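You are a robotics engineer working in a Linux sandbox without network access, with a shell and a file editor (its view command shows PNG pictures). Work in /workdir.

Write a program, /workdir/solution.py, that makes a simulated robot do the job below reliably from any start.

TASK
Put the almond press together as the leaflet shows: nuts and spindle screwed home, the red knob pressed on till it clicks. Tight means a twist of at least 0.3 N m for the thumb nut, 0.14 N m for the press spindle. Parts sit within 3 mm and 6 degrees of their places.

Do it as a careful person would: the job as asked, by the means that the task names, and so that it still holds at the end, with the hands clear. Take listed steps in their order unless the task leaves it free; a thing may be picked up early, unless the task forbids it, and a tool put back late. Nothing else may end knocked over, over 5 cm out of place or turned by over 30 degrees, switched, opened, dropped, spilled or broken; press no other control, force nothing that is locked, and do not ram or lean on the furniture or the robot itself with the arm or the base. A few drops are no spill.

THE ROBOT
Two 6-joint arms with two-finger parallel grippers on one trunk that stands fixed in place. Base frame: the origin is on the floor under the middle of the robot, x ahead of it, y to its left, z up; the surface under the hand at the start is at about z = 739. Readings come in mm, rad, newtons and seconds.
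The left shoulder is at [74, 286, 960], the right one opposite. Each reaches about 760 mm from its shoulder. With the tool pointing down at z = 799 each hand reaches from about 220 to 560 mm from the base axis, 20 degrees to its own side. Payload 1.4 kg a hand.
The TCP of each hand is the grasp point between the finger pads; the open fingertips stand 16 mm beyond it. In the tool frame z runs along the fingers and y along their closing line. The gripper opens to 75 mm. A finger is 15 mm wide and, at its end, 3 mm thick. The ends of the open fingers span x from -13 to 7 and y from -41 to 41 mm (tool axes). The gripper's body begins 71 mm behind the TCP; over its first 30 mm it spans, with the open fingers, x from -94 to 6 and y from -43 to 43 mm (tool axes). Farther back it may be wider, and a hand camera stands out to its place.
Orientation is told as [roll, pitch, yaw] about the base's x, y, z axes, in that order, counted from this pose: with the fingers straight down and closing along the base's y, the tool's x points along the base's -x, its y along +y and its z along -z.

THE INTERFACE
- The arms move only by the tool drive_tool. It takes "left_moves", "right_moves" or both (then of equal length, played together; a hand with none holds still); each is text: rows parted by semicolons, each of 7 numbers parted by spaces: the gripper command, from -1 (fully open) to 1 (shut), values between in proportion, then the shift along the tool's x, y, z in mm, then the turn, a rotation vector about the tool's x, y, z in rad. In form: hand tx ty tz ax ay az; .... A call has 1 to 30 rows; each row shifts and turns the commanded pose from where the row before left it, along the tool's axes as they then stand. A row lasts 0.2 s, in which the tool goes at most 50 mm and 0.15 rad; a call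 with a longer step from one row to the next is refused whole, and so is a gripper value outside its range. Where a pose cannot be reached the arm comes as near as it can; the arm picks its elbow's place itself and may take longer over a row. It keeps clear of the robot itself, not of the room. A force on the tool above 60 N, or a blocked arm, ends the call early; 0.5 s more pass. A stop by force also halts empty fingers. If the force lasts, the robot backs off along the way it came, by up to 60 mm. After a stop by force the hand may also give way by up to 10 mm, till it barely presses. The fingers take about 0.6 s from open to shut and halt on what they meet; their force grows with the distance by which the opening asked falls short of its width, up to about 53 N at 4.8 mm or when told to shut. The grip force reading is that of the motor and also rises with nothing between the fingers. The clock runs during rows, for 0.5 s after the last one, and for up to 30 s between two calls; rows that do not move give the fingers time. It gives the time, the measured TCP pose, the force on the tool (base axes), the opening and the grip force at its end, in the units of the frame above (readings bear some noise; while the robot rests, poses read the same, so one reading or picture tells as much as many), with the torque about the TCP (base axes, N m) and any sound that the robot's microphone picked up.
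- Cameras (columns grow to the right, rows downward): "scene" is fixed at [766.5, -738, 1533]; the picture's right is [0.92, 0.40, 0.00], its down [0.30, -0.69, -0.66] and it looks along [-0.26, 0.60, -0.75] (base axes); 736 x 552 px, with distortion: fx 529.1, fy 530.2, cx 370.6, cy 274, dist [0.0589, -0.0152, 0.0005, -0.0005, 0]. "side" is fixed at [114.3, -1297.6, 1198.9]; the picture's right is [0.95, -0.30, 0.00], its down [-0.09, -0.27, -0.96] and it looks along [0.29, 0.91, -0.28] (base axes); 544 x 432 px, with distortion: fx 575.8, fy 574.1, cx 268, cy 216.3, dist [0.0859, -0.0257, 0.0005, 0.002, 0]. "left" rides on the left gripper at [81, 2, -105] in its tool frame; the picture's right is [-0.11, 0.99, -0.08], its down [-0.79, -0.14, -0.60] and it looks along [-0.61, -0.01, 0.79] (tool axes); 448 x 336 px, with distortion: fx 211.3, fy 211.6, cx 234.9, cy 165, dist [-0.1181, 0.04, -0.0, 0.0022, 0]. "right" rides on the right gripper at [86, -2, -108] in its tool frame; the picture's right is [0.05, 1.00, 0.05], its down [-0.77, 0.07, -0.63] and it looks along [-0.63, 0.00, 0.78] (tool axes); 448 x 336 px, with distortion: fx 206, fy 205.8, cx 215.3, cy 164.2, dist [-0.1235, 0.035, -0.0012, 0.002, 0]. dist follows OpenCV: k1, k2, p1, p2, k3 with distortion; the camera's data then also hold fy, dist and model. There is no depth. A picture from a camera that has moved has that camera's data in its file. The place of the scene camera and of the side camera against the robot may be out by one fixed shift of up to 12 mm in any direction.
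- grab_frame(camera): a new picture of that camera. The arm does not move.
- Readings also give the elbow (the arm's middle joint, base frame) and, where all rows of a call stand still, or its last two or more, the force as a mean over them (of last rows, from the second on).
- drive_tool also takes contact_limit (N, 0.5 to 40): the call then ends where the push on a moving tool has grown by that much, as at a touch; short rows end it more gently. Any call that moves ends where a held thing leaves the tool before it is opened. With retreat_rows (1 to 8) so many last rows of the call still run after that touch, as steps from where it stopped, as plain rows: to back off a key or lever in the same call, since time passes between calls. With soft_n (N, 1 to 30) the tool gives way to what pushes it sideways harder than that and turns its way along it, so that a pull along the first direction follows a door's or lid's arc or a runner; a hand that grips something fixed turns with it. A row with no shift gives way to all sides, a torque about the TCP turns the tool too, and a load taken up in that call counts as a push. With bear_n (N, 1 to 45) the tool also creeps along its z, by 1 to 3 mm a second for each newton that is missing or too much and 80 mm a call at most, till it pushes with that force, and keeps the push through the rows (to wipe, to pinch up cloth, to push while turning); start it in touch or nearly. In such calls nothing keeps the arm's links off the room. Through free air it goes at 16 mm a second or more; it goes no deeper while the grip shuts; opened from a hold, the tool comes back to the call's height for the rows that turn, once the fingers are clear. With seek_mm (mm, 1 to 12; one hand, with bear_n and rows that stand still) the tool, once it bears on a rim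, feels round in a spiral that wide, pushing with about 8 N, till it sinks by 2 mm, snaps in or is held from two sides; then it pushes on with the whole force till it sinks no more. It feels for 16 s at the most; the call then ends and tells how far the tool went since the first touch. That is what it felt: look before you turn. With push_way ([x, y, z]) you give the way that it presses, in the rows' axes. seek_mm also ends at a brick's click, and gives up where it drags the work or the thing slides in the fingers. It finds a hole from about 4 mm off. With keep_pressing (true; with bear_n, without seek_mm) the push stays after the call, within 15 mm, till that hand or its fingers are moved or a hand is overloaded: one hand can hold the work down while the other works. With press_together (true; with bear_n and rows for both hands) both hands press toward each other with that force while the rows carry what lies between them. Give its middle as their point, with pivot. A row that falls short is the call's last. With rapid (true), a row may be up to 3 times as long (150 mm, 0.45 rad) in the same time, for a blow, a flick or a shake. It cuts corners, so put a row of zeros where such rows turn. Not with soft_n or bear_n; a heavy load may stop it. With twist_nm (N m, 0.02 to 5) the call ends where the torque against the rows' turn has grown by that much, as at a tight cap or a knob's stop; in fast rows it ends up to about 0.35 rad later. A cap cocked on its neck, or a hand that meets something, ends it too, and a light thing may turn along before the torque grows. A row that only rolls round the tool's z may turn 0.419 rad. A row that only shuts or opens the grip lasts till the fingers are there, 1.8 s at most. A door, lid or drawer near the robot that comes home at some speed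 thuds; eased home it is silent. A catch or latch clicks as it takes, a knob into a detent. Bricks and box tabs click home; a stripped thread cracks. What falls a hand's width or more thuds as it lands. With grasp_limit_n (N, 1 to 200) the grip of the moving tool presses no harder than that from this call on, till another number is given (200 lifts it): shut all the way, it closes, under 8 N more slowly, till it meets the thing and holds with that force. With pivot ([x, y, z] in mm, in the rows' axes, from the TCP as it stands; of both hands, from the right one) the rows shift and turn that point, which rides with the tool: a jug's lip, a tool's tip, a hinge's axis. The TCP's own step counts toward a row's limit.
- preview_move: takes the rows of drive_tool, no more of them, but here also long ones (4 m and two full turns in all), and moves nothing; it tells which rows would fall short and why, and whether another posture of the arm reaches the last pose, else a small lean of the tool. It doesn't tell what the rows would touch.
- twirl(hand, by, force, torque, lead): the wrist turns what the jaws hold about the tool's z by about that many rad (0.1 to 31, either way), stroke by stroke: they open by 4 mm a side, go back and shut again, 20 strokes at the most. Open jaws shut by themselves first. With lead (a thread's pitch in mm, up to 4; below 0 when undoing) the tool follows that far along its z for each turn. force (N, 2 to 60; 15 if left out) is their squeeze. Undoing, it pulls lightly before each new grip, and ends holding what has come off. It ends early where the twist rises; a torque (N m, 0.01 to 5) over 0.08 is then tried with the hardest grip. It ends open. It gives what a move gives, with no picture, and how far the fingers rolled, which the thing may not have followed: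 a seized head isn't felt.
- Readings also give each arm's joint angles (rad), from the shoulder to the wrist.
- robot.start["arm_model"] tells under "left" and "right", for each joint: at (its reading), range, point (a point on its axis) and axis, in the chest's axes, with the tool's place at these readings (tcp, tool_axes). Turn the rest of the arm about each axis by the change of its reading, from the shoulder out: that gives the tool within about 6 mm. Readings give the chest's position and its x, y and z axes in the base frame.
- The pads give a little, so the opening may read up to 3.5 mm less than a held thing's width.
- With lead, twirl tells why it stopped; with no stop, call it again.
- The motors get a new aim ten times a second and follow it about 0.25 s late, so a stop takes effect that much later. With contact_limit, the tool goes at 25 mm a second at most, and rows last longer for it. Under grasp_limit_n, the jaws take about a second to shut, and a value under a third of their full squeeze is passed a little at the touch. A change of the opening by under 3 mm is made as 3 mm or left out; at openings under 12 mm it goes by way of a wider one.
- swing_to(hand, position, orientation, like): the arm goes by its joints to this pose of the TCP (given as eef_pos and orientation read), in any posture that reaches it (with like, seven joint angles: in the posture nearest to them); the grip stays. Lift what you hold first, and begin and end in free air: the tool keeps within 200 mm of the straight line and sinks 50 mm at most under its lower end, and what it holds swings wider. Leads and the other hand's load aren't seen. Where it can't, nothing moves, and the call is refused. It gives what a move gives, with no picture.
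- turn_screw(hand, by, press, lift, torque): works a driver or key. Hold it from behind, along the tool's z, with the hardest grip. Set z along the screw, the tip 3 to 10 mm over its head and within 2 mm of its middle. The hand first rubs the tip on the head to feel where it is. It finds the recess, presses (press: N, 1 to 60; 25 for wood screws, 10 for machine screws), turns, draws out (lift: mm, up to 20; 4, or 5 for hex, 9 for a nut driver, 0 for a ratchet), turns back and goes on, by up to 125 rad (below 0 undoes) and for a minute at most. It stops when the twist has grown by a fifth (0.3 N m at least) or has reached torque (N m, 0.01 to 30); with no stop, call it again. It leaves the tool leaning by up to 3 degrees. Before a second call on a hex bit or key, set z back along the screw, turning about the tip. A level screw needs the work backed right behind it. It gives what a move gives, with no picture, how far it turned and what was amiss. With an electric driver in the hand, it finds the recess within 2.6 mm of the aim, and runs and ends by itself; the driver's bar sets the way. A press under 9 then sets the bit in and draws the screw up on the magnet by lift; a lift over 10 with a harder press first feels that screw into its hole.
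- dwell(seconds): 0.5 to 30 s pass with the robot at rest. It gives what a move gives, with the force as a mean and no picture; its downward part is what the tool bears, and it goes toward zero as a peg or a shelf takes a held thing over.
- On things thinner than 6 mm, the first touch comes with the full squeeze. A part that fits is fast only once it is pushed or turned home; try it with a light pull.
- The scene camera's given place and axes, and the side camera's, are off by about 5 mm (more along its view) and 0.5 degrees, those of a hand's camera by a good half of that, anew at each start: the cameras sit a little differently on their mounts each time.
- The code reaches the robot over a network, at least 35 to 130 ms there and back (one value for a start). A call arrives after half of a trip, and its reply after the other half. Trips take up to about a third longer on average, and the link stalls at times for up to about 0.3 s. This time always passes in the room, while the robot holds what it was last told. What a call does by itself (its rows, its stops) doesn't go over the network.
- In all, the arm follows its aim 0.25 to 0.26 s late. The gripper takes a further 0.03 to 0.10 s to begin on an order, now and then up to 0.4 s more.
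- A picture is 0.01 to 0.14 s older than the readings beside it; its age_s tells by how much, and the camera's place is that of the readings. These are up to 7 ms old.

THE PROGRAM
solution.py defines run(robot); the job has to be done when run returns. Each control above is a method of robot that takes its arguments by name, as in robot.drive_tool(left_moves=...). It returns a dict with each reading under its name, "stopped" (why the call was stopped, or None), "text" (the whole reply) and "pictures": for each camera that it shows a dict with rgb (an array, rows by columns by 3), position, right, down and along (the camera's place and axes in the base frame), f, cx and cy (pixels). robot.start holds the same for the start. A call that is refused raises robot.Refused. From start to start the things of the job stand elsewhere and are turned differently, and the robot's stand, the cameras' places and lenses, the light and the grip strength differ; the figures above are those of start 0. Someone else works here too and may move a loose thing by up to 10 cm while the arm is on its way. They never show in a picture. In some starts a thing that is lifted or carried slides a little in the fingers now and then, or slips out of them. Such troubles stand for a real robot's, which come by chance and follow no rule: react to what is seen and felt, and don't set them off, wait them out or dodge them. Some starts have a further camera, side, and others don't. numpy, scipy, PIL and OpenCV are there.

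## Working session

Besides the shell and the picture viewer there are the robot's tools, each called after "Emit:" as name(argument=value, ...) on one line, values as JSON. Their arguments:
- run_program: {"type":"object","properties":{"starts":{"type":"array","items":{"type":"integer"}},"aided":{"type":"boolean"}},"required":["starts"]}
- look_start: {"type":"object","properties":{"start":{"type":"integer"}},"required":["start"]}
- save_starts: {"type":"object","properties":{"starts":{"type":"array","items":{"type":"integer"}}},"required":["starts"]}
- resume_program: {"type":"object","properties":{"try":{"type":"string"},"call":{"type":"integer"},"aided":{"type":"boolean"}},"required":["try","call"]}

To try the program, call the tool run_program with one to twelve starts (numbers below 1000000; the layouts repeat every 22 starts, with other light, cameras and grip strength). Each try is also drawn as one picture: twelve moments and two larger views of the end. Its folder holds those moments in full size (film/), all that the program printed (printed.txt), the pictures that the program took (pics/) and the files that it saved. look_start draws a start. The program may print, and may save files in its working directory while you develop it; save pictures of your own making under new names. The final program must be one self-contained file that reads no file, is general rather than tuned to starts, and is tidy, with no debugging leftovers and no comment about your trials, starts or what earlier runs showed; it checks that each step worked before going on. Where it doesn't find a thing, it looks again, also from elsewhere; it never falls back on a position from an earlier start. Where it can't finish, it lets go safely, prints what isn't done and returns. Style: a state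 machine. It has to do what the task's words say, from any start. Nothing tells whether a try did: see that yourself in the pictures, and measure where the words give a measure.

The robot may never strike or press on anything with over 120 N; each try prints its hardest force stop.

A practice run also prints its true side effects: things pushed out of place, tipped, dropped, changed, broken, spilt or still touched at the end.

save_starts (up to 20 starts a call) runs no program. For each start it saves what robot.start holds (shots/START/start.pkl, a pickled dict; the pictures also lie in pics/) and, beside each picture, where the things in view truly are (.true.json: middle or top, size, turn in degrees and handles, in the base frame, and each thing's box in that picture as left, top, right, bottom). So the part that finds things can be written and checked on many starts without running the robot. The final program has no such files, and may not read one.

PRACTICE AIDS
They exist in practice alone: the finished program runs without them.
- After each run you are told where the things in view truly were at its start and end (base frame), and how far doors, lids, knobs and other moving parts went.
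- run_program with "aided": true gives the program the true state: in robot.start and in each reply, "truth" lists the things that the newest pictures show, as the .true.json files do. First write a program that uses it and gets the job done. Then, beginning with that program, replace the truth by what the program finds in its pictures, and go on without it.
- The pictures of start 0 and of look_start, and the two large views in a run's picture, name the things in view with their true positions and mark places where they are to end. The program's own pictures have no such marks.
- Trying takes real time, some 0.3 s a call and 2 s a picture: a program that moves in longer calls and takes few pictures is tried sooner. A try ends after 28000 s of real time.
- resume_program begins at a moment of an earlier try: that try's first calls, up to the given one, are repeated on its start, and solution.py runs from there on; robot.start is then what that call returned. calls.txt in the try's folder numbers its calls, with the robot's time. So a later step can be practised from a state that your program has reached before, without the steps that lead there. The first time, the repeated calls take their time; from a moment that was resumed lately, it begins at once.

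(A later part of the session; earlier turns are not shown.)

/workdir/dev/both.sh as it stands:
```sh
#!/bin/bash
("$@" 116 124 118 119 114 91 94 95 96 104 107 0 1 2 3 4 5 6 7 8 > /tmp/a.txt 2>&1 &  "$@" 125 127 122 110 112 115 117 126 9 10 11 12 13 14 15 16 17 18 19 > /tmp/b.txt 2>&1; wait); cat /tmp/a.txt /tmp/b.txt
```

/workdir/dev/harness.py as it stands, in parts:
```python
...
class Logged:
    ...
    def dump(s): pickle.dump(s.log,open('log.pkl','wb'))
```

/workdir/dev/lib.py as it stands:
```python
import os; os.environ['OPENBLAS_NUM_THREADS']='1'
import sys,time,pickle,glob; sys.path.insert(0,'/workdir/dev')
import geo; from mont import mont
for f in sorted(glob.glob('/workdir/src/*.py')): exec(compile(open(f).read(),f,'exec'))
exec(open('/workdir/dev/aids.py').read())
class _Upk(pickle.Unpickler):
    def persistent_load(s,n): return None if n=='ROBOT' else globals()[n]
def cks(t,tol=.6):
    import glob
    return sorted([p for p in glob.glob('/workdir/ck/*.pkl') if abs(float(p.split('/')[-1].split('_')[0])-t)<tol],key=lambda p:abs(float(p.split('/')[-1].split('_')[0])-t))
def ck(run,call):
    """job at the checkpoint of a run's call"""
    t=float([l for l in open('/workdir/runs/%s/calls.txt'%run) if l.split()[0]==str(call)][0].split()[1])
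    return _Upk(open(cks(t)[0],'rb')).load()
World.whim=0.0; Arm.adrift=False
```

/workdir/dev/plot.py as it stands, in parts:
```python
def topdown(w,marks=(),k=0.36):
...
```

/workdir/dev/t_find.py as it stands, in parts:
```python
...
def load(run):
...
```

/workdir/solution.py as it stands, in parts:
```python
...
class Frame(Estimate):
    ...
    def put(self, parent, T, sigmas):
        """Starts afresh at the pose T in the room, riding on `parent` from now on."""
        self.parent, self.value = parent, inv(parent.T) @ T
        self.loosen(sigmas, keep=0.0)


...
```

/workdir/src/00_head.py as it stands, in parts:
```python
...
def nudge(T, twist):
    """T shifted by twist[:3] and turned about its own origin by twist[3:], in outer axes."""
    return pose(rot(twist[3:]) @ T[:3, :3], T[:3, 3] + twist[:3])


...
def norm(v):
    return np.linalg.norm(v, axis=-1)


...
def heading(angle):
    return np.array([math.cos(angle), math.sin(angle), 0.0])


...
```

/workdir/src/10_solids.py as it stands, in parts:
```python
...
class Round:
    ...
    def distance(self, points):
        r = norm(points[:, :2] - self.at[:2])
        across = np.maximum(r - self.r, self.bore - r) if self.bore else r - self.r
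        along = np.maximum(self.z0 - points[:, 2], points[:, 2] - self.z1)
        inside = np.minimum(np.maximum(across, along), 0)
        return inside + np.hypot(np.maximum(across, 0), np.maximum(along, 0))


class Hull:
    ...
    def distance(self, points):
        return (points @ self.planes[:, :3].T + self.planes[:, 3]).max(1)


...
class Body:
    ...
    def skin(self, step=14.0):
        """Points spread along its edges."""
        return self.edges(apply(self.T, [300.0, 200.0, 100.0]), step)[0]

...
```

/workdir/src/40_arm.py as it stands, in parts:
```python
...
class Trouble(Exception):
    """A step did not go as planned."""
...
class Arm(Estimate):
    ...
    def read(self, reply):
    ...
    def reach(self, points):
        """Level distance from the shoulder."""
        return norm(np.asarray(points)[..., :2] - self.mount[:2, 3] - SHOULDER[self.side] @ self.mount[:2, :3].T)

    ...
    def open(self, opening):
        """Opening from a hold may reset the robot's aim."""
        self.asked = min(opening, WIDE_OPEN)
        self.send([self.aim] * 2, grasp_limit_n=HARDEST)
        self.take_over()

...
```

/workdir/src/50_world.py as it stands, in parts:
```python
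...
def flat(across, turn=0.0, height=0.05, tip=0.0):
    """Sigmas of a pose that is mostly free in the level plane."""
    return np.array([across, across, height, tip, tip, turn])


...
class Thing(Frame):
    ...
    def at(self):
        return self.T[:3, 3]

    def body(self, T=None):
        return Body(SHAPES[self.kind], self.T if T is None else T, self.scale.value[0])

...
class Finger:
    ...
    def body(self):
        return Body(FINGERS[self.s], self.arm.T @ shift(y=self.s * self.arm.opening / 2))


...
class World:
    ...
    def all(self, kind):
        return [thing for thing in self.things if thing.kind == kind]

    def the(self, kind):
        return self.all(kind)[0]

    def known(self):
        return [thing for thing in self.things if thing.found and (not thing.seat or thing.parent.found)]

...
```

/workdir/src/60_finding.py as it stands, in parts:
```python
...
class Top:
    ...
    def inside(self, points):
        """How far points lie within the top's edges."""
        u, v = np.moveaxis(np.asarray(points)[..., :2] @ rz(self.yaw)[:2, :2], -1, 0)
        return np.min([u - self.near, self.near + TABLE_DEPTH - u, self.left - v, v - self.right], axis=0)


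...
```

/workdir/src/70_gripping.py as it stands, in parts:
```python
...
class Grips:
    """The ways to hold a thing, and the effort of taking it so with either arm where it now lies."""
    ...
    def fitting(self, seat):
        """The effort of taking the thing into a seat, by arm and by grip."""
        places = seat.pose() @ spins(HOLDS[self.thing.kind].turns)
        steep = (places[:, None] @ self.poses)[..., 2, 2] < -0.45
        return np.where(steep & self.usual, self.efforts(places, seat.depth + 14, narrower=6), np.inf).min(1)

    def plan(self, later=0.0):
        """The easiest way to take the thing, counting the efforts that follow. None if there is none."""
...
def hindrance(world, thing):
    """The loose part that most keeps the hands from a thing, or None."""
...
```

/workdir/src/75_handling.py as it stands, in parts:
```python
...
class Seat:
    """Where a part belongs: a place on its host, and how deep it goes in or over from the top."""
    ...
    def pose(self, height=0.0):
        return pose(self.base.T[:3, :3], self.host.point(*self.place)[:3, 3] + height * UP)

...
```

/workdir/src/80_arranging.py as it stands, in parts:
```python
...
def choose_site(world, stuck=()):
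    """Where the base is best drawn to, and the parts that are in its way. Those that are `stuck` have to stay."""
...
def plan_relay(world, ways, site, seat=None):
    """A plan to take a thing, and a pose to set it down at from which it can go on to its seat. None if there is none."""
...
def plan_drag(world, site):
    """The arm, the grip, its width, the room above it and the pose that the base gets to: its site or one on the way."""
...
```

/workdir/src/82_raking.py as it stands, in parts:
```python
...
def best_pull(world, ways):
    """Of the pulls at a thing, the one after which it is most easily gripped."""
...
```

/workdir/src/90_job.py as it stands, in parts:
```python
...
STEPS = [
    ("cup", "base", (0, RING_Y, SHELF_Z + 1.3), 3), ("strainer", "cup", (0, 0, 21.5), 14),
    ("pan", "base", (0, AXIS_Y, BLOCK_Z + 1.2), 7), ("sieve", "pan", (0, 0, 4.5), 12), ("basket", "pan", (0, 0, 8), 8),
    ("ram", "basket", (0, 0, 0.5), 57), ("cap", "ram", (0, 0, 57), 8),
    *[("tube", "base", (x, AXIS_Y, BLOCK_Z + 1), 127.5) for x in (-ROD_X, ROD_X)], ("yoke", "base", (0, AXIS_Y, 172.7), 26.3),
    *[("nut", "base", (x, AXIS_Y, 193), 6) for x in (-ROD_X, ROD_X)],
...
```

```bash
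cd /workdir && cat dev/t_plan.py; cat src/82_raking.py
```

```text
"""Dry run of the planners on the surveyed layouts."""
exec(open('/workdir/dev/lib.py').read()); exec(open('/workdir/dev/plot.py').read())
def tiltof(T): return round(np.degrees(np.arccos(-T[2,2])))
ims=[]
for i in map(int,sys.argv[1:]):
    w=pickle.load(open(f'/workdir/cache/d{i}.pkl','rb'))[0]; w.walls=w.top.walls(); t0=time.time(); out=[]
    for t in w.things: t.seat=None
    base=w.the('base')
    try:
        for n in range(12):
            site,way=choose_site(w)
            if not way: break
            for t in way:
                r=plan_relay(w,Grips(w,t),site)
                if r: break
            else: raise Trouble('cannot clear %s'%[t.kind for t in way])
            out.append('~%s'%t.kind); t.put(w.table,r[1],flat(1))
        out.append('site %s'%site[:2,3].round())
        poses, widths, drawbacks = (np.array(column) for column in zip(*handles(w)))
        for arm, width in itertools.product(w.arms.values(), set(widths)):
            spaces = Space(arm, alone=True), Space(arm, but=[base], extra=[base.body(site)], alone=True)
            costs = drawbacks[widths == width] + sum(effort(space, T @ poses[widths == width], 30 if width > 20 else 70, width + 18) for space, T in zip(spaces, (base.T, site)))
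            if costs.min()<99: out.append('%s%d:%.1f'%(arm.side[0],width,costs.min()))
        old=base.T; base.put(w.table,site,flat(1)); im=topdown(w,[old],.3); cv2.putText(im,str(i),(5,20),0,.7,(255,0,0),2); ims.append(im)
        for kind,host,place,depth in STEPS:
            seat=Seat(w,kind,host,place,depth); t=next(t for t in w.all(kind) if not t.seat); s=kind+':'
            for n in range(6 if t.found and (kind in os.environ.get('K',kind)) else 0):
                g=Grips(w,t); f=g.fitting(seat); p=g.plan(f)
                if p: s+='%s%d/%.1f'%(p.arm.side[0],tiltof(p.grip),p.cost); break
                if f.min()==np.inf: s+='NOFIT'; break
                r=plan_relay(w,g,site,seat)
                h=None if r or g.plan() else hindrance(w,t)
                if h:
                    r=plan_relay(w,Grips(w,h),site); s+='~'+h.kind+' '; h.put(w.table,r[1],flat(1)); continue
                if not r:
                    p=best_pull(w,g)
                    if p.cost==np.inf: s+='NORAKE'; break
                    s+='R(%s %.1f t%d L%d %d->%d)'%(p.arm.side[0],p.cost,tiltof(p.tool),norm(p.way),*remoteness(t,np.array([t.T,p.outcome]))); t.put(w.table,p.outcome,flat(1)); ims[-1]=np.minimum(ims[-1],topdown(w,[],.3)//2+127); continue
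                s+='>%s%d/%.1f>'%(r[0].arm.side[0],tiltof(t.T@r[0].grip),r[0].cost); t.put(w.table,r[1],flat(1))
            out.append(s); t.put(base,seat.pose(),flat(1)); t.seat=seat; t.found=True
    except Trouble as e: out.append('TROUBLE %s'%e)
    print(i,'%.0fs'%(time.time()-t0),' '.join(out),flush=True)
mont(ims,4,'/workdir/v/a.png')
# ---------------------------------------------------------------- drawing in what lies too far off to grip

# Where a fingertip may be laid on a part: the ends of a line in the part's axes, how high its top is above them,
# and by how much (rad) it turns when pulled a mm across that line there.
BACKS = {"yoke": ([(-85, 0, 0), (85, 0, 0)], 12.5, [-0.004, 0.004]), "spindle": ([(0, 0, 14), (0, 0, 40)], 4, [0.01, 0.007]),
         **{kind: (np.zeros((2, 3)), top, [0, 0]) for kind, top in
            (("knob", 14.5), ("cap", 12.5), ("nut", 15.5), ("sieve", 19.8))}}
FINGERTIP = np.array([0.5, 0.0, 14.0])
BEARING_DOWN = 4.0  # N

Pull = collections.namedtuple("Pull", "cost arm tool way outcome")


def pulls(arm, thing, count):
    """Random pulls at a thing: the tool's first pose, its way and the thing's last pose."""
    world, outward = arm.world, bearing(thing.at - SHOULDER[arm.side])
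    draw = functools.partial(world.rng.uniform, size=count)
    ends, top, rates = BACKS[thing.kind]
    (first, last), shares = apply(thing.T, world.size * np.array(ends)), draw(0, 1)
    spots, bearings = first + shares[:, None] * (last - first) + world.size * top * UP, draw(-PI, PI)
    if thing.kind == "spindle":
        spots += 8 * heading(outward)
        bearings = bearing(last - first) + PI * (bearings > 0) + draw(-0.15, 0.15)
    ways = draw(30, 110)[:, None] * rz(bearings)[:, :, 0]
    turns = rz(np.interp(shares, [0, 1], rates) * np.cross(unit(last - first), ways)[:, 2])
    R = hand_axes(outward + draw(-0.4, 0.4), draw(0.2, 1.05), np.sign(draw(-1, 1)) * draw(1.3, 1.6))
    return pose(R, spots - R @ FINGERTIP), ways, pose(turns, spots + ways) @ pose(p=-spots) @ thing.T


def remoteness(thing, places):
    """How far out a wrist has to go for a thing at some poses. For a long thing the hand can lean only along it."""
    middles = apply(places, [[0, 0, 62.5 * (thing.kind == "spindle")]])[:, 0]
    outward = np.array([(middles - shoulder) * [1, 1, 0] for shoulder in SHOULDER.values()])
    along = places[:, :3, 0] if thing.kind == "yoke" else unit(outward)
    return (norm(outward) - 150 * abs((unit(outward) * along).sum(-1))).min(0)


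def plan_pulls(arm, thing):
    """The pulls that an arm can make with nothing in its way."""
    body, space = Body(SHAPES[thing.kind], thing.T, arm.world.size), Space(arm, but=[thing], alone=True)
    tools, ways, outcomes = pulls(arm, thing, 12000)
    q = arm.solve(np.array([pose(p=way) @ tools for way in (5 * UP, ways / 2, ways, 30 * UP)]))
    far, (far_now,) = (np.maximum(remoteness(thing, places), 440) for places in (outcomes, thing.T[None]))
    able = np.flatnonzero(roomy(arm, q).all(0) & (far <= far_now))[:800]
    if not len(able):
        return []
    middles, radii = arm.balls(q[:, able].reshape(-1, 6), 0.0)
    clear = np.minimum(space.gaps(middles, radii, table=False), (middles[..., 2] - radii)[:, radii > 9].min(1) - space.level)
    clear = clear.reshape(4, -1).min(0)
    fouls = (body.distance(np.vstack(middles[:len(able)])).reshape(-1, len(radii)) < radii).any(1)
    skin = thing.body(np.eye(4)).skin()
    now, then = apply(thing.T, skin)[None], apply(outcomes[able], skin)
    room = [space.gaps(points, np.zeros(len(skin)), table=False) for points in (now, (now + then) / 2, then)]
    costs = 0.03 * far[able] + 30 / np.clip(clear, 1, 25) + 60 / np.maximum(room[2], 1) + 1 / q[0, able, 2]
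    free = ~fouls & (clear > 7) & (np.minimum(room[1], room[2]) > min(room[0][0] - 1, 15))
    return [Pull(cost, arm, tools[i], ways[i], outcomes[i]) for cost, i in zip(costs[free], able[free])]


def best_pull(world, ways):
    """Of the pulls at a thing, the one after which it is most easily gripped."""
    thing = ways.thing
    plans = sorted((plan for arm in world.arms.values() if thing.kind in BACKS for plan in plan_pulls(arm, thing)),
                   key=lambda plan: plan.cost)
    if not plans:
        raise Trouble(f"the {thing.kind} is out of reach")
    plans = plans[:5] + plans[5::1 + len(plans) // 20]
    efforts = ways.efforts(np.array([plan.outcome for plan in plans])[:, None] @ ways.turns, 35).min((0, 2, 3))
    return plans[(np.minimum(efforts, 5) + [plan.cost for plan in plans]).argmin()]


def draw_in(world, thing, plan):
    """Lays the shut fingertips on a thing and slides it to a handier place."""
    arm, planned = plan.arm, thing.T
    make_way(arm)
    arm.asked = WIDE_OPEN
    travel(arm, arm.solve(shift(z=30) @ plan.tool))
    if still_there(world, arm.side, thing):
        T, outcome = (thing.T @ inv(planned) @ T for T in (plan.tool, plan.outcome))
        wrench = np.array([*BEARING_DOWN * (0.4 * unit(plan.way) - UP), 0, 0, 0])
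        arm.shut(HARDEST)
        arm.move(shift(z=8) @ T, speed=25.0, within=3.0)
        arm.follow(arm.line(T, 8.0), wrench=wrench * [0, 0, 1, 0, 0, 0])
        arm.follow(arm.through([pose(p=share * plan.way) @ T for share in eased(28)]), wrench=wrench)
        withdraw(arm, 35)
        thing.put(world.table, outcome, np.zeros(6))
    search(world, thing)
```

```bash
cd /workdir && cat > dev/t_plan.py <<'E'
"""Dry run of the planners on the surveyed layouts. SEED=n: also shifts two loose parts as the co-worker might."""
exec(open('/workdir/dev/lib.py').read()); exec(open('/workdir/dev/plot.py').read())
SEED=int(os.environ.get('SEED',0))
def jostle(w,t,rng):
    for _ in range(200):
        T=nudge(t.T,np.array([*rng.uniform(40,100)*heading(rng.uniform(0,7)),0,0,rng.uniform(-.4,.4)])); sk=t.body(T).skin()
        far=min(a.reach(T[:3,3]) for a in w.arms.values())
        if w.top.inside(sk).min()>10 and far<700 and all(o.body().distance(sk).min()>15 for o in w.known() if o is not t): t.put(w.table,T,flat(1)); return
for i in map(int,sys.argv[1:]):
    w=pickle.load(open(f'/workdir/cache/d{i}.pkl','rb'))[0]; t0=time.time(); out=[]; stuck=[]
    w.rng=rng=np.random.default_rng(SEED*1000+i); base=w.the('base'); bad=False
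    moved=rng.choice(14,2,replace=False) if SEED else []
    def room():
        for n in range(14):
            site,way=choose_site(w,stuck)
            for t in way:
                r=plan_relay(w,Grips(w,t),site)
                if r: out.append('~%s'%t.kind[:3]); t.put(w.table,r[1],flat(1)); break
            else:
                if way: stuck.extend(way); out.append('STUCK'+str([t.kind for t in way])); continue
                if norm(site[:3,3]-base.at)==0: return site
                arm,grip,width,rise,end=plan_drag(w,site); out.append('D%s%.0f'%(arm.side[0],width))
                base.put(w.table,nudge(end,rng.normal(0,1,6)*[6,6,0,0,0,.1]*bool(SEED)),flat(1))
        raise Trouble('restless')
    try:
        for k,(kind,host,place,depth) in enumerate(STEPS):
            seat=Seat(w,kind,host,place,depth); t=next(t for t in w.all(kind) if not t.seat); s=''
            if k in moved and kind!='tube' and t.found: jostle(w,t,rng)
            for n in range(10 if t.found else 0):
                site=room()
                g=Grips(w,t); f=g.fitting(seat); p=g.plan(f)
                if p: s+='!%.1f'%p.cost if p.cost>4 else ''; break
                if f.min()==np.inf: raise Trouble('NOFIT '+kind)
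                r=plan_relay(w,g,site,seat)
                h=None if g.plan() else hindrance(w,t)
                if h: r=plan_relay(w,Grips(w,h),site)
                if not r:
                    p=best_pull(w,g); s+='R'; t.put(w.table,p.outcome,flat(1)); continue
                s+='~'+h.kind[:3] if h else '>'; (h or t).put(w.table,r[1],flat(1))
            else:
                if t.found: raise Trouble('endless %s %s'%(kind,s))
            if s: out.append(kind[:3]+s)
            t.put(base,seat.pose(),flat(1)); t.seat=seat; t.found=True
    except (Trouble,ValueError) as e:
        out.append('TROUBLE %s'%e); pickle.dump(w,open(f'/workdir/cache/bad{i}_{SEED}.pkl','wb')); cv2.imwrite(f'/workdir/v/bad{i}_{SEED}.png',topdown(w,[],.4)[...,::-1])
    print(i,SEED,'%.0fs'%(time.time()-t0),base.at[:2].round(),' '.join(out),flush=True)
E
dev/both.sh python3 dev/t_plan.py | cut -c1-150
```

```text
116 0 6s [ 380. -140.] Dr34
124 0 30s [380. 385.] ~cup ~str ~pan ~kno Dl34 pan> nut> spi>
118 0 21s [416. 168.] ~pan ~spi Dl34 spi>
119 0 17s [365. 205.] ~bas Dr34 yok>
114 0 22s [365. 160.] ~sie ~bas Dl34 yok> spi>
91 0 17s [365. 145.] ~pan ~nut Dl34 Dl34 yokR
94 0 6s [ 380. -140.] Dr34
95 0 16s [ 365. -170.] ~nut Dl34 spi> knoR
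96 0 16s [417. 168.] ~pan ~spi Dl34
104 0 30s [ 365. -140.] ~cup ~ram Dr34 str> spi>
107 0 31s [350. 400.] ~pan ~sie ~ram Dl34 nut> spiR>
0 0 17s [ 350. -110.] ~cup Dl34 spi>
1 0 6s [ 440. -215.] Dr34
2 0 14s [ 365. -110.] Dr34 spi>
3 0 18s [365. 145.] ~pan ~nut Dl34 Dl34 yokR
4 0 22s [365. 160.] ~sie ~bas Dl34 spi>
5 0 14s [ 350. -125.] ~yok ~nut Dr34
6 0 6s [ 380. -140.] Dr34
7 0 17s [ 365. -155.] ~nut Dl34 spi> knoR
8 0 13s [417. 167.] ~pan ~spi Dl34
125 0 26s [365. 205.] ~cup ~pan ~nut ~nut Dr34 pan> yokRR
127 0 27s [380. 280.] ~cup ~pan ~nut Dr34 yokR spi> kno>
122 0 21s [365. 250.] ~str ~pan Dl34 spiR>
110 0 17s [ 350. -110.] ~cup Dl34 spi>
112 0 13s [ 365. -110.] Dr34 spi>
115 0 13s [ 350. -125.] ~yok ~nut Dr34
117 0 27s [ 350. -110.] ~cup ~pan ~nut Dl34 pan> spi> knoR
126 0 32s [ 365. -170.] ~cup ~ram ~yok Dr34 str> pan> spi>
9 0 18s [365. 175.] ~bas Dr34 yok>
10 0 21s [365. 175.] ~cup ~pan Dl34 spi>
11 0 15s [ 365. -140.] ~cup Dr34 pan>
12 0 19s [380. 250.] ~str ~pan Dl34 spiR>
13 0 18s [335. 115.] ~cup ~cap ~yok ~nut Dl34
14 0 20s [380. 205.] ~cup Dl34 nut> spi>
15 0 19s [365. 205.] ~cup ~pan ~nut ~nut Dr34 yokRR
16 0 29s [ 365. -140.] ~cup ~ram Dr34 str> spi>
17 0 25s [365. 295.] ~cup ~pan ~nut Dl34 yokR spi> kno>
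18 0 13s [305. -50.] ~str Dl34
19 0 30s [365. 385.] ~pan ~sie ~ram Dl34 pan> nut> spiR>
```

```bash
cd /workdir && ls && ls dev src ck 2>/dev/null | head -100 && wc -l src/*.py
```

```text
cache
ck
dev
pics
runs
shots
solution.py
src
start0
v
ck:
100.6_314_317_817_258_-435_1061.pkl
1013.8_272_298_1050_282_-300_1052.pkl
1024.5_272_297_1050_282_-300_1052.pkl
1029.6_386_229_979_146_165_1060.pkl
1035.5_386_355_995_282_207_1067.pkl
104.1_334_269_816_259_-383_1054.pkl
104.8_301_231_816_289_-343_1058.pkl
1057.1_471_472_797_258_-435_1062.pkl
1097.6_272_299_1049_279_-297_1052.pkl
1099.7_359_297_997_256_162_1060.pkl
1108.7_272_298_1049_279_-297_1052.pkl
115.8_284_594_822_258_-435_1061.pkl
118.5_371_-111_821_259_-383_1054.pkl
1182.3_274_298_1050_282_-302_1054.pkl
1186.3_284_304_1055_410_-205_989.pkl
1192.9_274_297_1050_282_-302_1053.pkl
120.1_284_301_1054_390_-120_847.pkl
1206.7_284_304_1055_301_-385_795.pkl
122.5_251_626_815_289_-343_1058.pkl
1234.9_164_-13_1062_307_-104_994.pkl
1269.4_271_298_1046_279_-301_1053.pkl
1280.0_271_298_1046_279_-301_1053.pkl
1289.8_387_358_989_290_-346_1057.pkl
1293.5_427_281_957_262_-383_1056.pkl
1307.3_479_506_796_290_-346_1057.pkl
1328.1_560_236_884_262_-383_1056.pkl
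1335.6_460_222_996_420_84_1052.pkl
1374.6_338_143_910_262_-383_1056.pkl
1396.4_370_-116_832_272_-401_1088.pkl
140.0_521_307_798_281_-389_1060.pkl
140.2_402_386_809_259_-383_1054.pkl
140.3_454_394_795_289_-343_1058.pkl
1404.2_361_299_991_258_-434_1063.pkl
1418.4_378_553_797_258_-434_1063.pkl
1454.3_417_158_998_317_14_1077.pkl
1488.4_287_303_1056_311_-100_990.pkl
1508.7_287_303_1056_333_-470_788.pkl
153.2_480_236_811_230_-419_1053.pkl
154.4_334_643_808_259_-383_1054.pkl
1548.0_190_-140_1022_360_-152_1007.pkl
155.2_326_715_804_289_-343_1058.pkl
160.6_486_-215_822_281_-389_1060.pkl
1606.9_463_222_975_298_-348_1059.pkl
1626.4_242_423_1056_454_-144_804.pkl
1628.2_242_423_1056_455_-144_805.pkl
1642.7_242_423_1056_417_-218_1010.pkl
1649.2_348_264_826_172_169_950.pkl
1655.7_357_267_891_173_169_950.pkl
1664.8_242_423_1056_426_-152_794.pkl
1678.3_242_423_1056_399_34_800.pkl
1703.9_406_25_798_289_-351_1060.pkl
1718.0_284_301_1055_360_-148_998.pkl
1741.1_284_301_1055_655_-298_784.pkl
1746.8_427_289_1012_353_134_1046.pkl
175.9_528_404_800_259_-383_1054.pkl
1752.6_416_158_992_264_-441_1064.pkl
176.3_346_292_794_289_-343_1058.pkl
1770.7_307_-4_1115_360_-155_1017.pkl
1779.7_247_429_1057_401_-142_803.pkl
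1793.4_284_305_1057_363_-152_1024.pkl
182.8_341_181_798_260_-433_1061.pkl
1849.0_338_394_1063_390_233_1078.pkl
185.2_426_-80_834_230_-419_1053.pkl
1872.6_349_244_1000_362_87_1054.pkl
189.4_480_507_796_289_-343_1058.pkl
1895.6_367_100_1007_258_-441_1072.pkl
1904.2_368_100_1007_258_-441_1071.pkl
1913.9_426_292_1000_290_-348_1057.pkl
1922.6_51_658_903_258_-440_1071.pkl
1936.9_243_423_1054_515_-306_795.pkl
1951.8_243_423_1054_366_13_795.pkl
1960.4_341_265_829_212_183_923.pkl
1964.5_339_269_863_212_184_923.pkl
1968.7_393_44_957_258_-441_1071.pkl
197.1_470_473_802_260_-433_1061.pkl
197.5_409_-183_809_259_-383_1054.pkl
1977.1_370_12_793_292_-350_1058.pkl
201.9_410_-182_808_259_-383_1054.pkl
2010.5_424_289_1023_372_154_1117.pkl
2027.0_431_5_964_258_-441_1071.pkl
2035.8_426_288_1026_291_-347_1055.pkl
2055.0_518_219_802_259_-440_1071.pkl
2063.1_522_219_870_259_-440_1071.pkl
2080.3_424_-65_924_259_-440_1071.pkl
2107.7_520_222_799_259_-440_1071.pkl
211.6_282_306_1053_564_-5_794.pkl
213.4_331_260_798_260_-433_1061.pkl
2153.5_387_229_1018_241_130_1097.pkl
228.4_380_552_800_260_-433_1061.pkl
230.7_243_421_1054_362_267_842.pkl
2327.5_389_229_1010_258_-434_1063.pkl
2352.0_309_-216_805_258_-434_1063.pkl
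236.9_243_421_1054_365_263_877.pkl
2382.7_386_226_1026_388_87_1092.pkl
241.8_323_25_931_420_-92_836.pkl
2410.1_391_223_1028_258_-436_1062.pkl
256.9_377_415_963_286_-344_1057.pkl
268.1_283_148_760_230_-418_1053.pkl
273.9_248_422_1054_323_218_886.pkl
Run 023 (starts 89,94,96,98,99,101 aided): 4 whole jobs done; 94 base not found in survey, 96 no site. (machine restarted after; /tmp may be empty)
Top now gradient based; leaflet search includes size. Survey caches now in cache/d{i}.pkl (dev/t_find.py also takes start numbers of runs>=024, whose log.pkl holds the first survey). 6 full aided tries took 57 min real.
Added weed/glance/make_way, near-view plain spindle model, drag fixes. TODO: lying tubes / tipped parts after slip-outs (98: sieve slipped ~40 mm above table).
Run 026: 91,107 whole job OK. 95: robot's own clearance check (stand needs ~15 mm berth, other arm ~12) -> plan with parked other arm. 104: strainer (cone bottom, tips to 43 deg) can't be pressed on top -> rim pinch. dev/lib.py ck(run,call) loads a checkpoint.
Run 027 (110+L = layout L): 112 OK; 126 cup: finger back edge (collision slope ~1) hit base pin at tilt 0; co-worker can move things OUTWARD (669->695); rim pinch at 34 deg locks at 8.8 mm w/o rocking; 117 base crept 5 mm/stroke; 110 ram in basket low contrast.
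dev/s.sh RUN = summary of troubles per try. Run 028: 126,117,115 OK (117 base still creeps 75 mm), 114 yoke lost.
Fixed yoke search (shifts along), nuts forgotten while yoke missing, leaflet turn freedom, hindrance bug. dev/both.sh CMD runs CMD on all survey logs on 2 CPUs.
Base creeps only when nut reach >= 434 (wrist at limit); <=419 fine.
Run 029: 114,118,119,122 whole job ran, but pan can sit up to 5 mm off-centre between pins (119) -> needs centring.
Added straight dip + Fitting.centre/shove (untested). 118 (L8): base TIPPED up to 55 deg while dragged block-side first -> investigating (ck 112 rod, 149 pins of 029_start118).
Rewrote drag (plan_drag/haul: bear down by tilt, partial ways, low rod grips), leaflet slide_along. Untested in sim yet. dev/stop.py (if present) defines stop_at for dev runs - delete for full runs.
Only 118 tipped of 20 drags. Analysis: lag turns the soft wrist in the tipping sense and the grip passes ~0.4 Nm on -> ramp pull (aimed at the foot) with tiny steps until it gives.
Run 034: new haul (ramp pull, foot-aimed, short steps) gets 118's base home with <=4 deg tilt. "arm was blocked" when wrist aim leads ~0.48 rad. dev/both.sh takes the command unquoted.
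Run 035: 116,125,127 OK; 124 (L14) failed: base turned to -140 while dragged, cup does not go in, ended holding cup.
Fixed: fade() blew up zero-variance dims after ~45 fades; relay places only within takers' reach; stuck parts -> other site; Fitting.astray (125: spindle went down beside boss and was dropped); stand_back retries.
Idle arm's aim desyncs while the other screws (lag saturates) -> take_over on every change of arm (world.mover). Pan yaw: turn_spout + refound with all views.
   101 src/00_head.py
   137 src/10_solids.py
    47 src/15_shapes.py
   188 src/20_picture.py
   101 src/30_belief.py
    58 src/35_kinematics.py
   281 src/40_arm.py
   210 src/50_world.py
   113 src/55_routes.py
   303 src/60_finding.py
   113 src/65_looking.py
   140 src/70_gripping.py
   257 src/75_handling.py
   176 src/80_arranging.py
    86 src/82_raking.py
   112 src/85_fastening.py
   191 src/90_job.py
  2614 total
```

```bash
cd /workdir && rm -f ck/*.pkl && cat dev/both.sh dev/build.py dev/x_job.py dev/hooks.py dev/s.sh && (SEED=1 nohup dev/both.sh python3 dev/t_plan.py > cache/seed1.txt 2>&1 &)
```

```text
#!/bin/bash
("$@" 116 124 118 119 114 91 94 95 96 104 107 0 1 2 3 4 5 6 7 8 > /tmp/a.txt 2>&1 &  "$@" 125 127 122 110 112 115 117 126 9 10 11 12 13 14 15 16 17 18 19 > /tmp/b.txt 2>&1; wait); cat /tmp/a.txt /tmp/b.txt
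import glob,sys
def source(upto='99'):
    return '\n\n'.join(open(f).read().rstrip('\n')+'\n' for f in sorted(glob.glob('/workdir/src/*.py')) if f.split('/')[-1][:2]<=upto)
if __name__=='__main__':
    s=source()
    for f in sys.argv[1:]: s+='\n\n'+open(f).read()
    open('/workdir/solution.py','w').write(s); compile(s,'solution.py','exec'); print(len(s.splitlines()),'lines')
import sys,os,time,pickle,traceback,re; sys.path.insert(0,'/workdir/dev')
exec(open('/workdir/dev/aids.py').read())
np.set_printoptions(precision=1,suppress=True,linewidth=200)
USUAL=re.compile(r'^(t:|left_|right_|chest |left joints allow|right joints allow)')
class D: n=0; last=None; lastn=0; truth={}; pending=[]; w=None; f=None; depth=0; job=None; ov=True
def log(*a): print('%4d %5.0f'%(D.n,D.last['t']),' '*D.depth+' '.join(str(x) for x in a),file=D.f,flush=True)
SURVEY=[]
class Dev:
    def __init__(s,r): s.r=r; s.start=r.start; s.Refused=r.Refused
    def __getattr__(s,name):
        f=getattr(s.r,name)
        def g(**kw):
            if name!='grab_frame': flush()
            try: r=f(**kw)
            except s.Refused as e: log('REFUSED',name,e); raise
            D.n+=1
            if D.n<=30 and s.start['t']==0:
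                SURVEY.append((name,kw,r))
                if D.n==30: pickle.dump([('start',{},s.start)]+SURVEY,open('log.pkl','wb')); SURVEY.clear()
            if name!='grab_frame':
                D.last,D.lastn=r,D.n
                odd=[l for l in r['text'].splitlines() if l.strip() and not USUAL.match(l) and not ('out of reach' in l and 'grasp_limit_n' in kw)]
                if odd: log('[%s]'%name,' | '.join(odd)[:400])
            if r.get('truth'):
                new={}
                for t in r['truth']: new.setdefault(t['name'],[]).append(dict(t,n=D.n))
                for k,v in new.items(): D.truth[k]=v+[o for o in sorted(D.truth.get(k,[]),key=lambda o:-min(math.dist(o['centre'],x['centre']) for x in v))][:max(0,len(D.truth.get(k,[]))-len(v))]
            return r
        return g
def flush():
    for n,p in D.pending:
        if D.ov and D.w.known(): cv2.imwrite('ov%04d_%s.jpg'%(n,p.camera),overlay(D.w,p)[...,::-1])
    D.pending=[]
def key(r): return '%.1f_%s'%(r['t'],'_'.join('%.0f'%x for x in [*r['left_eef_pos'],*r['right_eef_pos']]))
def true_of(t):
    c=[x for v in D.truth.values() for x in v if KIND.get(x['name'])==t.kind]
    return min(c,key=lambda x:math.dist(x['centre'],centre(t))) if c else None
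def err(t):
    x=true_of(t); return centre(t)-x['centre'] if x else np.full(3,np.nan)
def tell(t,ref=None):
    x=true_of(t); ref=ref or D.w.the('base')
    s='%s at %s lean %.1f'%(t.kind,t.at.round(),np.degrees(lean(t.T)))
    if x: s+=' | relerr %s tilt %s yaw %s/%.0f%s'%(err(t)-(err(ref) if ref is not t else 0),x['tilt'],x['yaw'],np.degrees(bearing(t.T[:3,0])),'' if x['n']>=D.lastn else ' STALE')
    return s
class Pk(pickle.Pickler):
    def persistent_id(s,o):
        if isinstance(o,Dev): return 'ROBOT'
        if isinstance(o,type) and globals().get(o.__name__) is o and o.__module__==Job.__module__: return o.__name__
class Upk(pickle.Unpickler):
    def persistent_load(s,n): return D.robot if n=='ROBOT' else globals()[n]
def wrapf(owner,name,after=None,before=None):
    f=owner[name] if isinstance(owner,dict) else getattr(owner,name)
    def g(*a,**k):
        if before: log('>',name,before(*a,**k))
        D.depth+=1
        try: r=f(*a,**k)
        finally: D.depth-=1
        if after: log('<',name,after(r,*a,**k))
        return r
    g.__name__=name
    if isinstance(owner,dict): owner[name]=g
    else: setattr(owner,name,g)
_picture=World.picture
def picture(s,c):
    p=_picture(s,c); D.pending.append((D.n,p)); return p
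World.picture=picture
def force(a): return 'F %s M %s'%(np.array(D.last[a.side+'_ft_force']),D.last[a.side+'_wrist_torque'])
G=globals()
exec(open('/workdir/dev/hooks.py').read())
def run(robot):
    D.f=open('dev.log','w'); D.robot=R=Dev(robot); D.last=robot.start
    if robot.start['t']>0:
        import glob
        vec=lambda k:np.array([float(x) for x in k.split('_')]); me=vec(key(robot.start))
        path=min(glob.glob('/workdir/ck/*.pkl'),key=lambda p:norm((vec(p.split('/')[-1][:-4])-me)*[3,1,1,1,1,1,1]))
        job,D.n,D.truth=Upk(open(path,'rb')).load(); D.lastn=D.n; job.world.read(robot.start); log('RESUME',path,key(robot.start)); refresh(job)
    else: job=Job(R)
    D.w,D.job=job.world,job
    try:
        while job.state:
            flush(); w=job.world; w.reply={k:v for k,v in w.reply.items() if k!='pictures'}
            path='/workdir/ck/%s.pkl'%key(D.last)
            if D.n and not os.path.exists(path): Pk(open(path,'wb')).dump((job,D.lastn,D.truth))
            log('== %s %s (ck %d) cpu %.0f'%(job.state.__name__,job.thing.kind if job.thing else '',D.lastn,time.process_time()))
            if stop_at(job): break
            job.step()
    except Exception: log(traceback.format_exc()); print(traceback.format_exc()[-300:])
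    for c in ('left','right','scene'): job.world.picture(c)
    flush(); log('END')
    for t in job.world.known():
        if t.seat: log(tell(t),'seat off',t.at-t.seat.pose()[:3,3],true_of(t) and true_of(t)['foot_top_z'])
def off(f): return 'off %s h %.1f %s'%((f.thing.at-f.seat.pose()[:3,3])[:2],f.height(),force(f.arm))
wrapf(G,'survey',lambda r,w,*a,**k:'size %.3f level %.1f '%(w.size,w.level)+tell(w.the('base')))
wrapf(G,'choose_site',lambda r,w:(r[0][:2,3],[t.kind for t in r[1]]))
wrapf(G,'still_there',lambda r,w,c,t:(r,tell(t),'size %.3f level %.1f'%(w.size,w.level)))
wrapf(World,'track',lambda r,w,p,t,d:(t.kind,r and round(r,2)))
wrapf(G,'measure',lambda r,w,c,ts:' '.join('%s %.2f'%(t.kind,q) for t,q in r.items())+(' '+tell(ts[0]) if len(ts)==1 else ''))
wrapf(G,'grasp',lambda r,a,T,*x:'%s miss %s open %.1f tilt %.0f q %s %s'%(a.side,gap(a.T,T)[:3],a.opening,180-np.degrees(lean(T)),a.q,force(a)))
wrapf(Arm,'move',lambda r,a,T,**k:gap(a.T,T)*[1,1,1,57,57,57])
wrapf(G,'carry',lambda r,a,T:tell(a.held)+' q %s'%a.q)
wrapf(G,'search',lambda r,w,t:tell(t),lambda w,t:t.kind)
wrapf(G,'look_at',lambda r,a,p,*x,**k:(r,'dist %.0f'%norm(a.camera.T[:3,3]-p)))
wrapf(Fitting,'watch',lambda r,f:off(f)+' '+tell(f.thing,f.seat.host))
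for n in ('line_up','dip','lower'): wrapf(Fitting,n,lambda r,f,*a:off(f))
def truez(t):
    x=true_of(t); b=true_of(D.w.the('base')); return 'true %s yaw %s tilt %s base %s %s'%(x['foot_top_z'],x['yaw'],x['tilt'],b['centre'][:2],b['yaw']) if x else ''
wrapf(Screwing,'stroke',lambda r,s,*a:'left %.1f %s'%(s.left(),truez(s.thing)))
TW=[]
_tw=Screwing.twist
def tw(s): TW.append('%.2f'%_tw(s)); return _tw(s)
Screwing.twist=tw
wrapf(Screwing,'tighten',lambda r,s:'%.2f left %.1f %s\n%d '%(r,s.left(),truez(s.thing),D.n)+' '.join(TW.pop(0) for _ in list(TW)))
wrapf(G,'press_on',lambda r,w,t:(r,truez(t)))
def refresh(job):
    for a in job.world.arms.values(): a.__dict__.setdefault('push',np.zeros(6))
    job.seats=[Seat(job.world,k,h,p,d) for k,h,p,d in STEPS][len(STEPS)-len(job.seats):]
def stop_at(job): return False
wrapf(G,'inspect',lambda r,w,t,c:(r,t.seat.holds(t),'miss',gap(t.seat.nearest(t),t.T)*[1,1,1,57,57,57],tell(t,t.seat.host)))
wrapf(G,'draw_in',lambda r,w,t,p:'want %s'%p.outcome[:2,3],lambda w,t,p:'%s %s way %s tilt %.0f'%(tell(t),p.arm.side,p.way,180-np.degrees(lean(p.tool))))
wrapf(G,'set_down',lambda r,a,t:tell(D.job.thing))
wrapf(Job,'recover',None,lambda j:'TROUBLE %s'%j.trouble)
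def _sceneq(j):
    w=j.world; p=w.picture('scene'); sv=w.belief.save(); q=w.anchor(p); w.belief.restore(sv)
    return 'SQ '+' '.join('%s:%.2f:%.0f'%(t.kind,v,norm((err(t)-err(w.the('base')))[:2])) for t,v in q.items() if not t.seat)
wrapf(G,'weed',lambda r,w,v:'missing %s wrong %s'%([t.kind for t in missing(w)],[t.kind for t in w.known() if norm(err(t)[:2])>25]))
def stack():
    b=true_of(D.w.the('base')); R=rz(np.radians(b['yaw']))[:2,:2]; out=[]
    for k in ('pan','sieve','basket','ram','cap'):
        t=D.w.the(k); x=true_of(t)
        if x and (t.seat or t.parent is not D.w.table):
            c=np.array(x['centre'][:2])+(k=='pan')*19.7*D.w.size*heading(np.radians(x['yaw']+90))[:2]
            out.append('%s %s/%s'%(k,(c-b['centre'][:2])@R-[0,AXIS_Y*D.w.size],apply(inv(D.w.the('base').point(y=AXIS_Y)),t.at)[:2]))
    return 'true/est '+' '.join(out)
wrapf(Fitting,'shove',lambda r,f,p:'short %s h %.1f'%((p-f.thing.at)[:2],f.height()))
wrapf(Fitting,'centre',lambda r,f:stack() if D.truth else '')
wrapf(Job,'glance_round',lambda r,j:stack() if D.truth and 6<len(j.seats)<12 else '')
_follow=Arm.follow
def follow(a,path,settle=2,wrench=None,touching=False):
    _follow(a,path,settle,wrench,touching)
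    if wrench is not None and D.job.state.__name__=='draw_base': log('pull',wrench[:3],'tcp',a.T[:3,3],'ahead of goal',gap(a.tool_at(path[-1]),a.T)*[1,1,1,57,57,57],force(a))
Arm.follow=follow
if os.path.exists('/workdir/dev/stop.py'): exec(open('/workdir/dev/stop.py').read())
#!/bin/bash
# s.sh RUNPREFIX: summary of troubles, tighten values
for d in /workdir/runs/$1*; do echo "## $(basename $d)"; grep "TROUBLE\|> search\|< draw_in\|heard\|Traceback" $d/dev.log | sed -E 's/ +/ /g; s/> recover TROUBLE/!/; s/; the commanded.*//; s/stopped in row [0-9]+ \([a-z ]*\): //' | cut -c1-110 | awk '{k=$0; sub(/^ *[0-9]+ +[0-9]+/,"",k); if(k!=p) print $1 k; p=k}' | head -${2:-16} | tr '\n' '|'; echo; grep "< tighten" $d/dev.log | awk '{printf "T %s left %s; ",$5,$7}'; echo "pecks: $(awk '/== fit/{if(n)printf "%s:%d ",k,n; k=$5; n=0} /< dip/{n++} END{printf "%s:%d",k,n}' $d/dev.log)"; done
```

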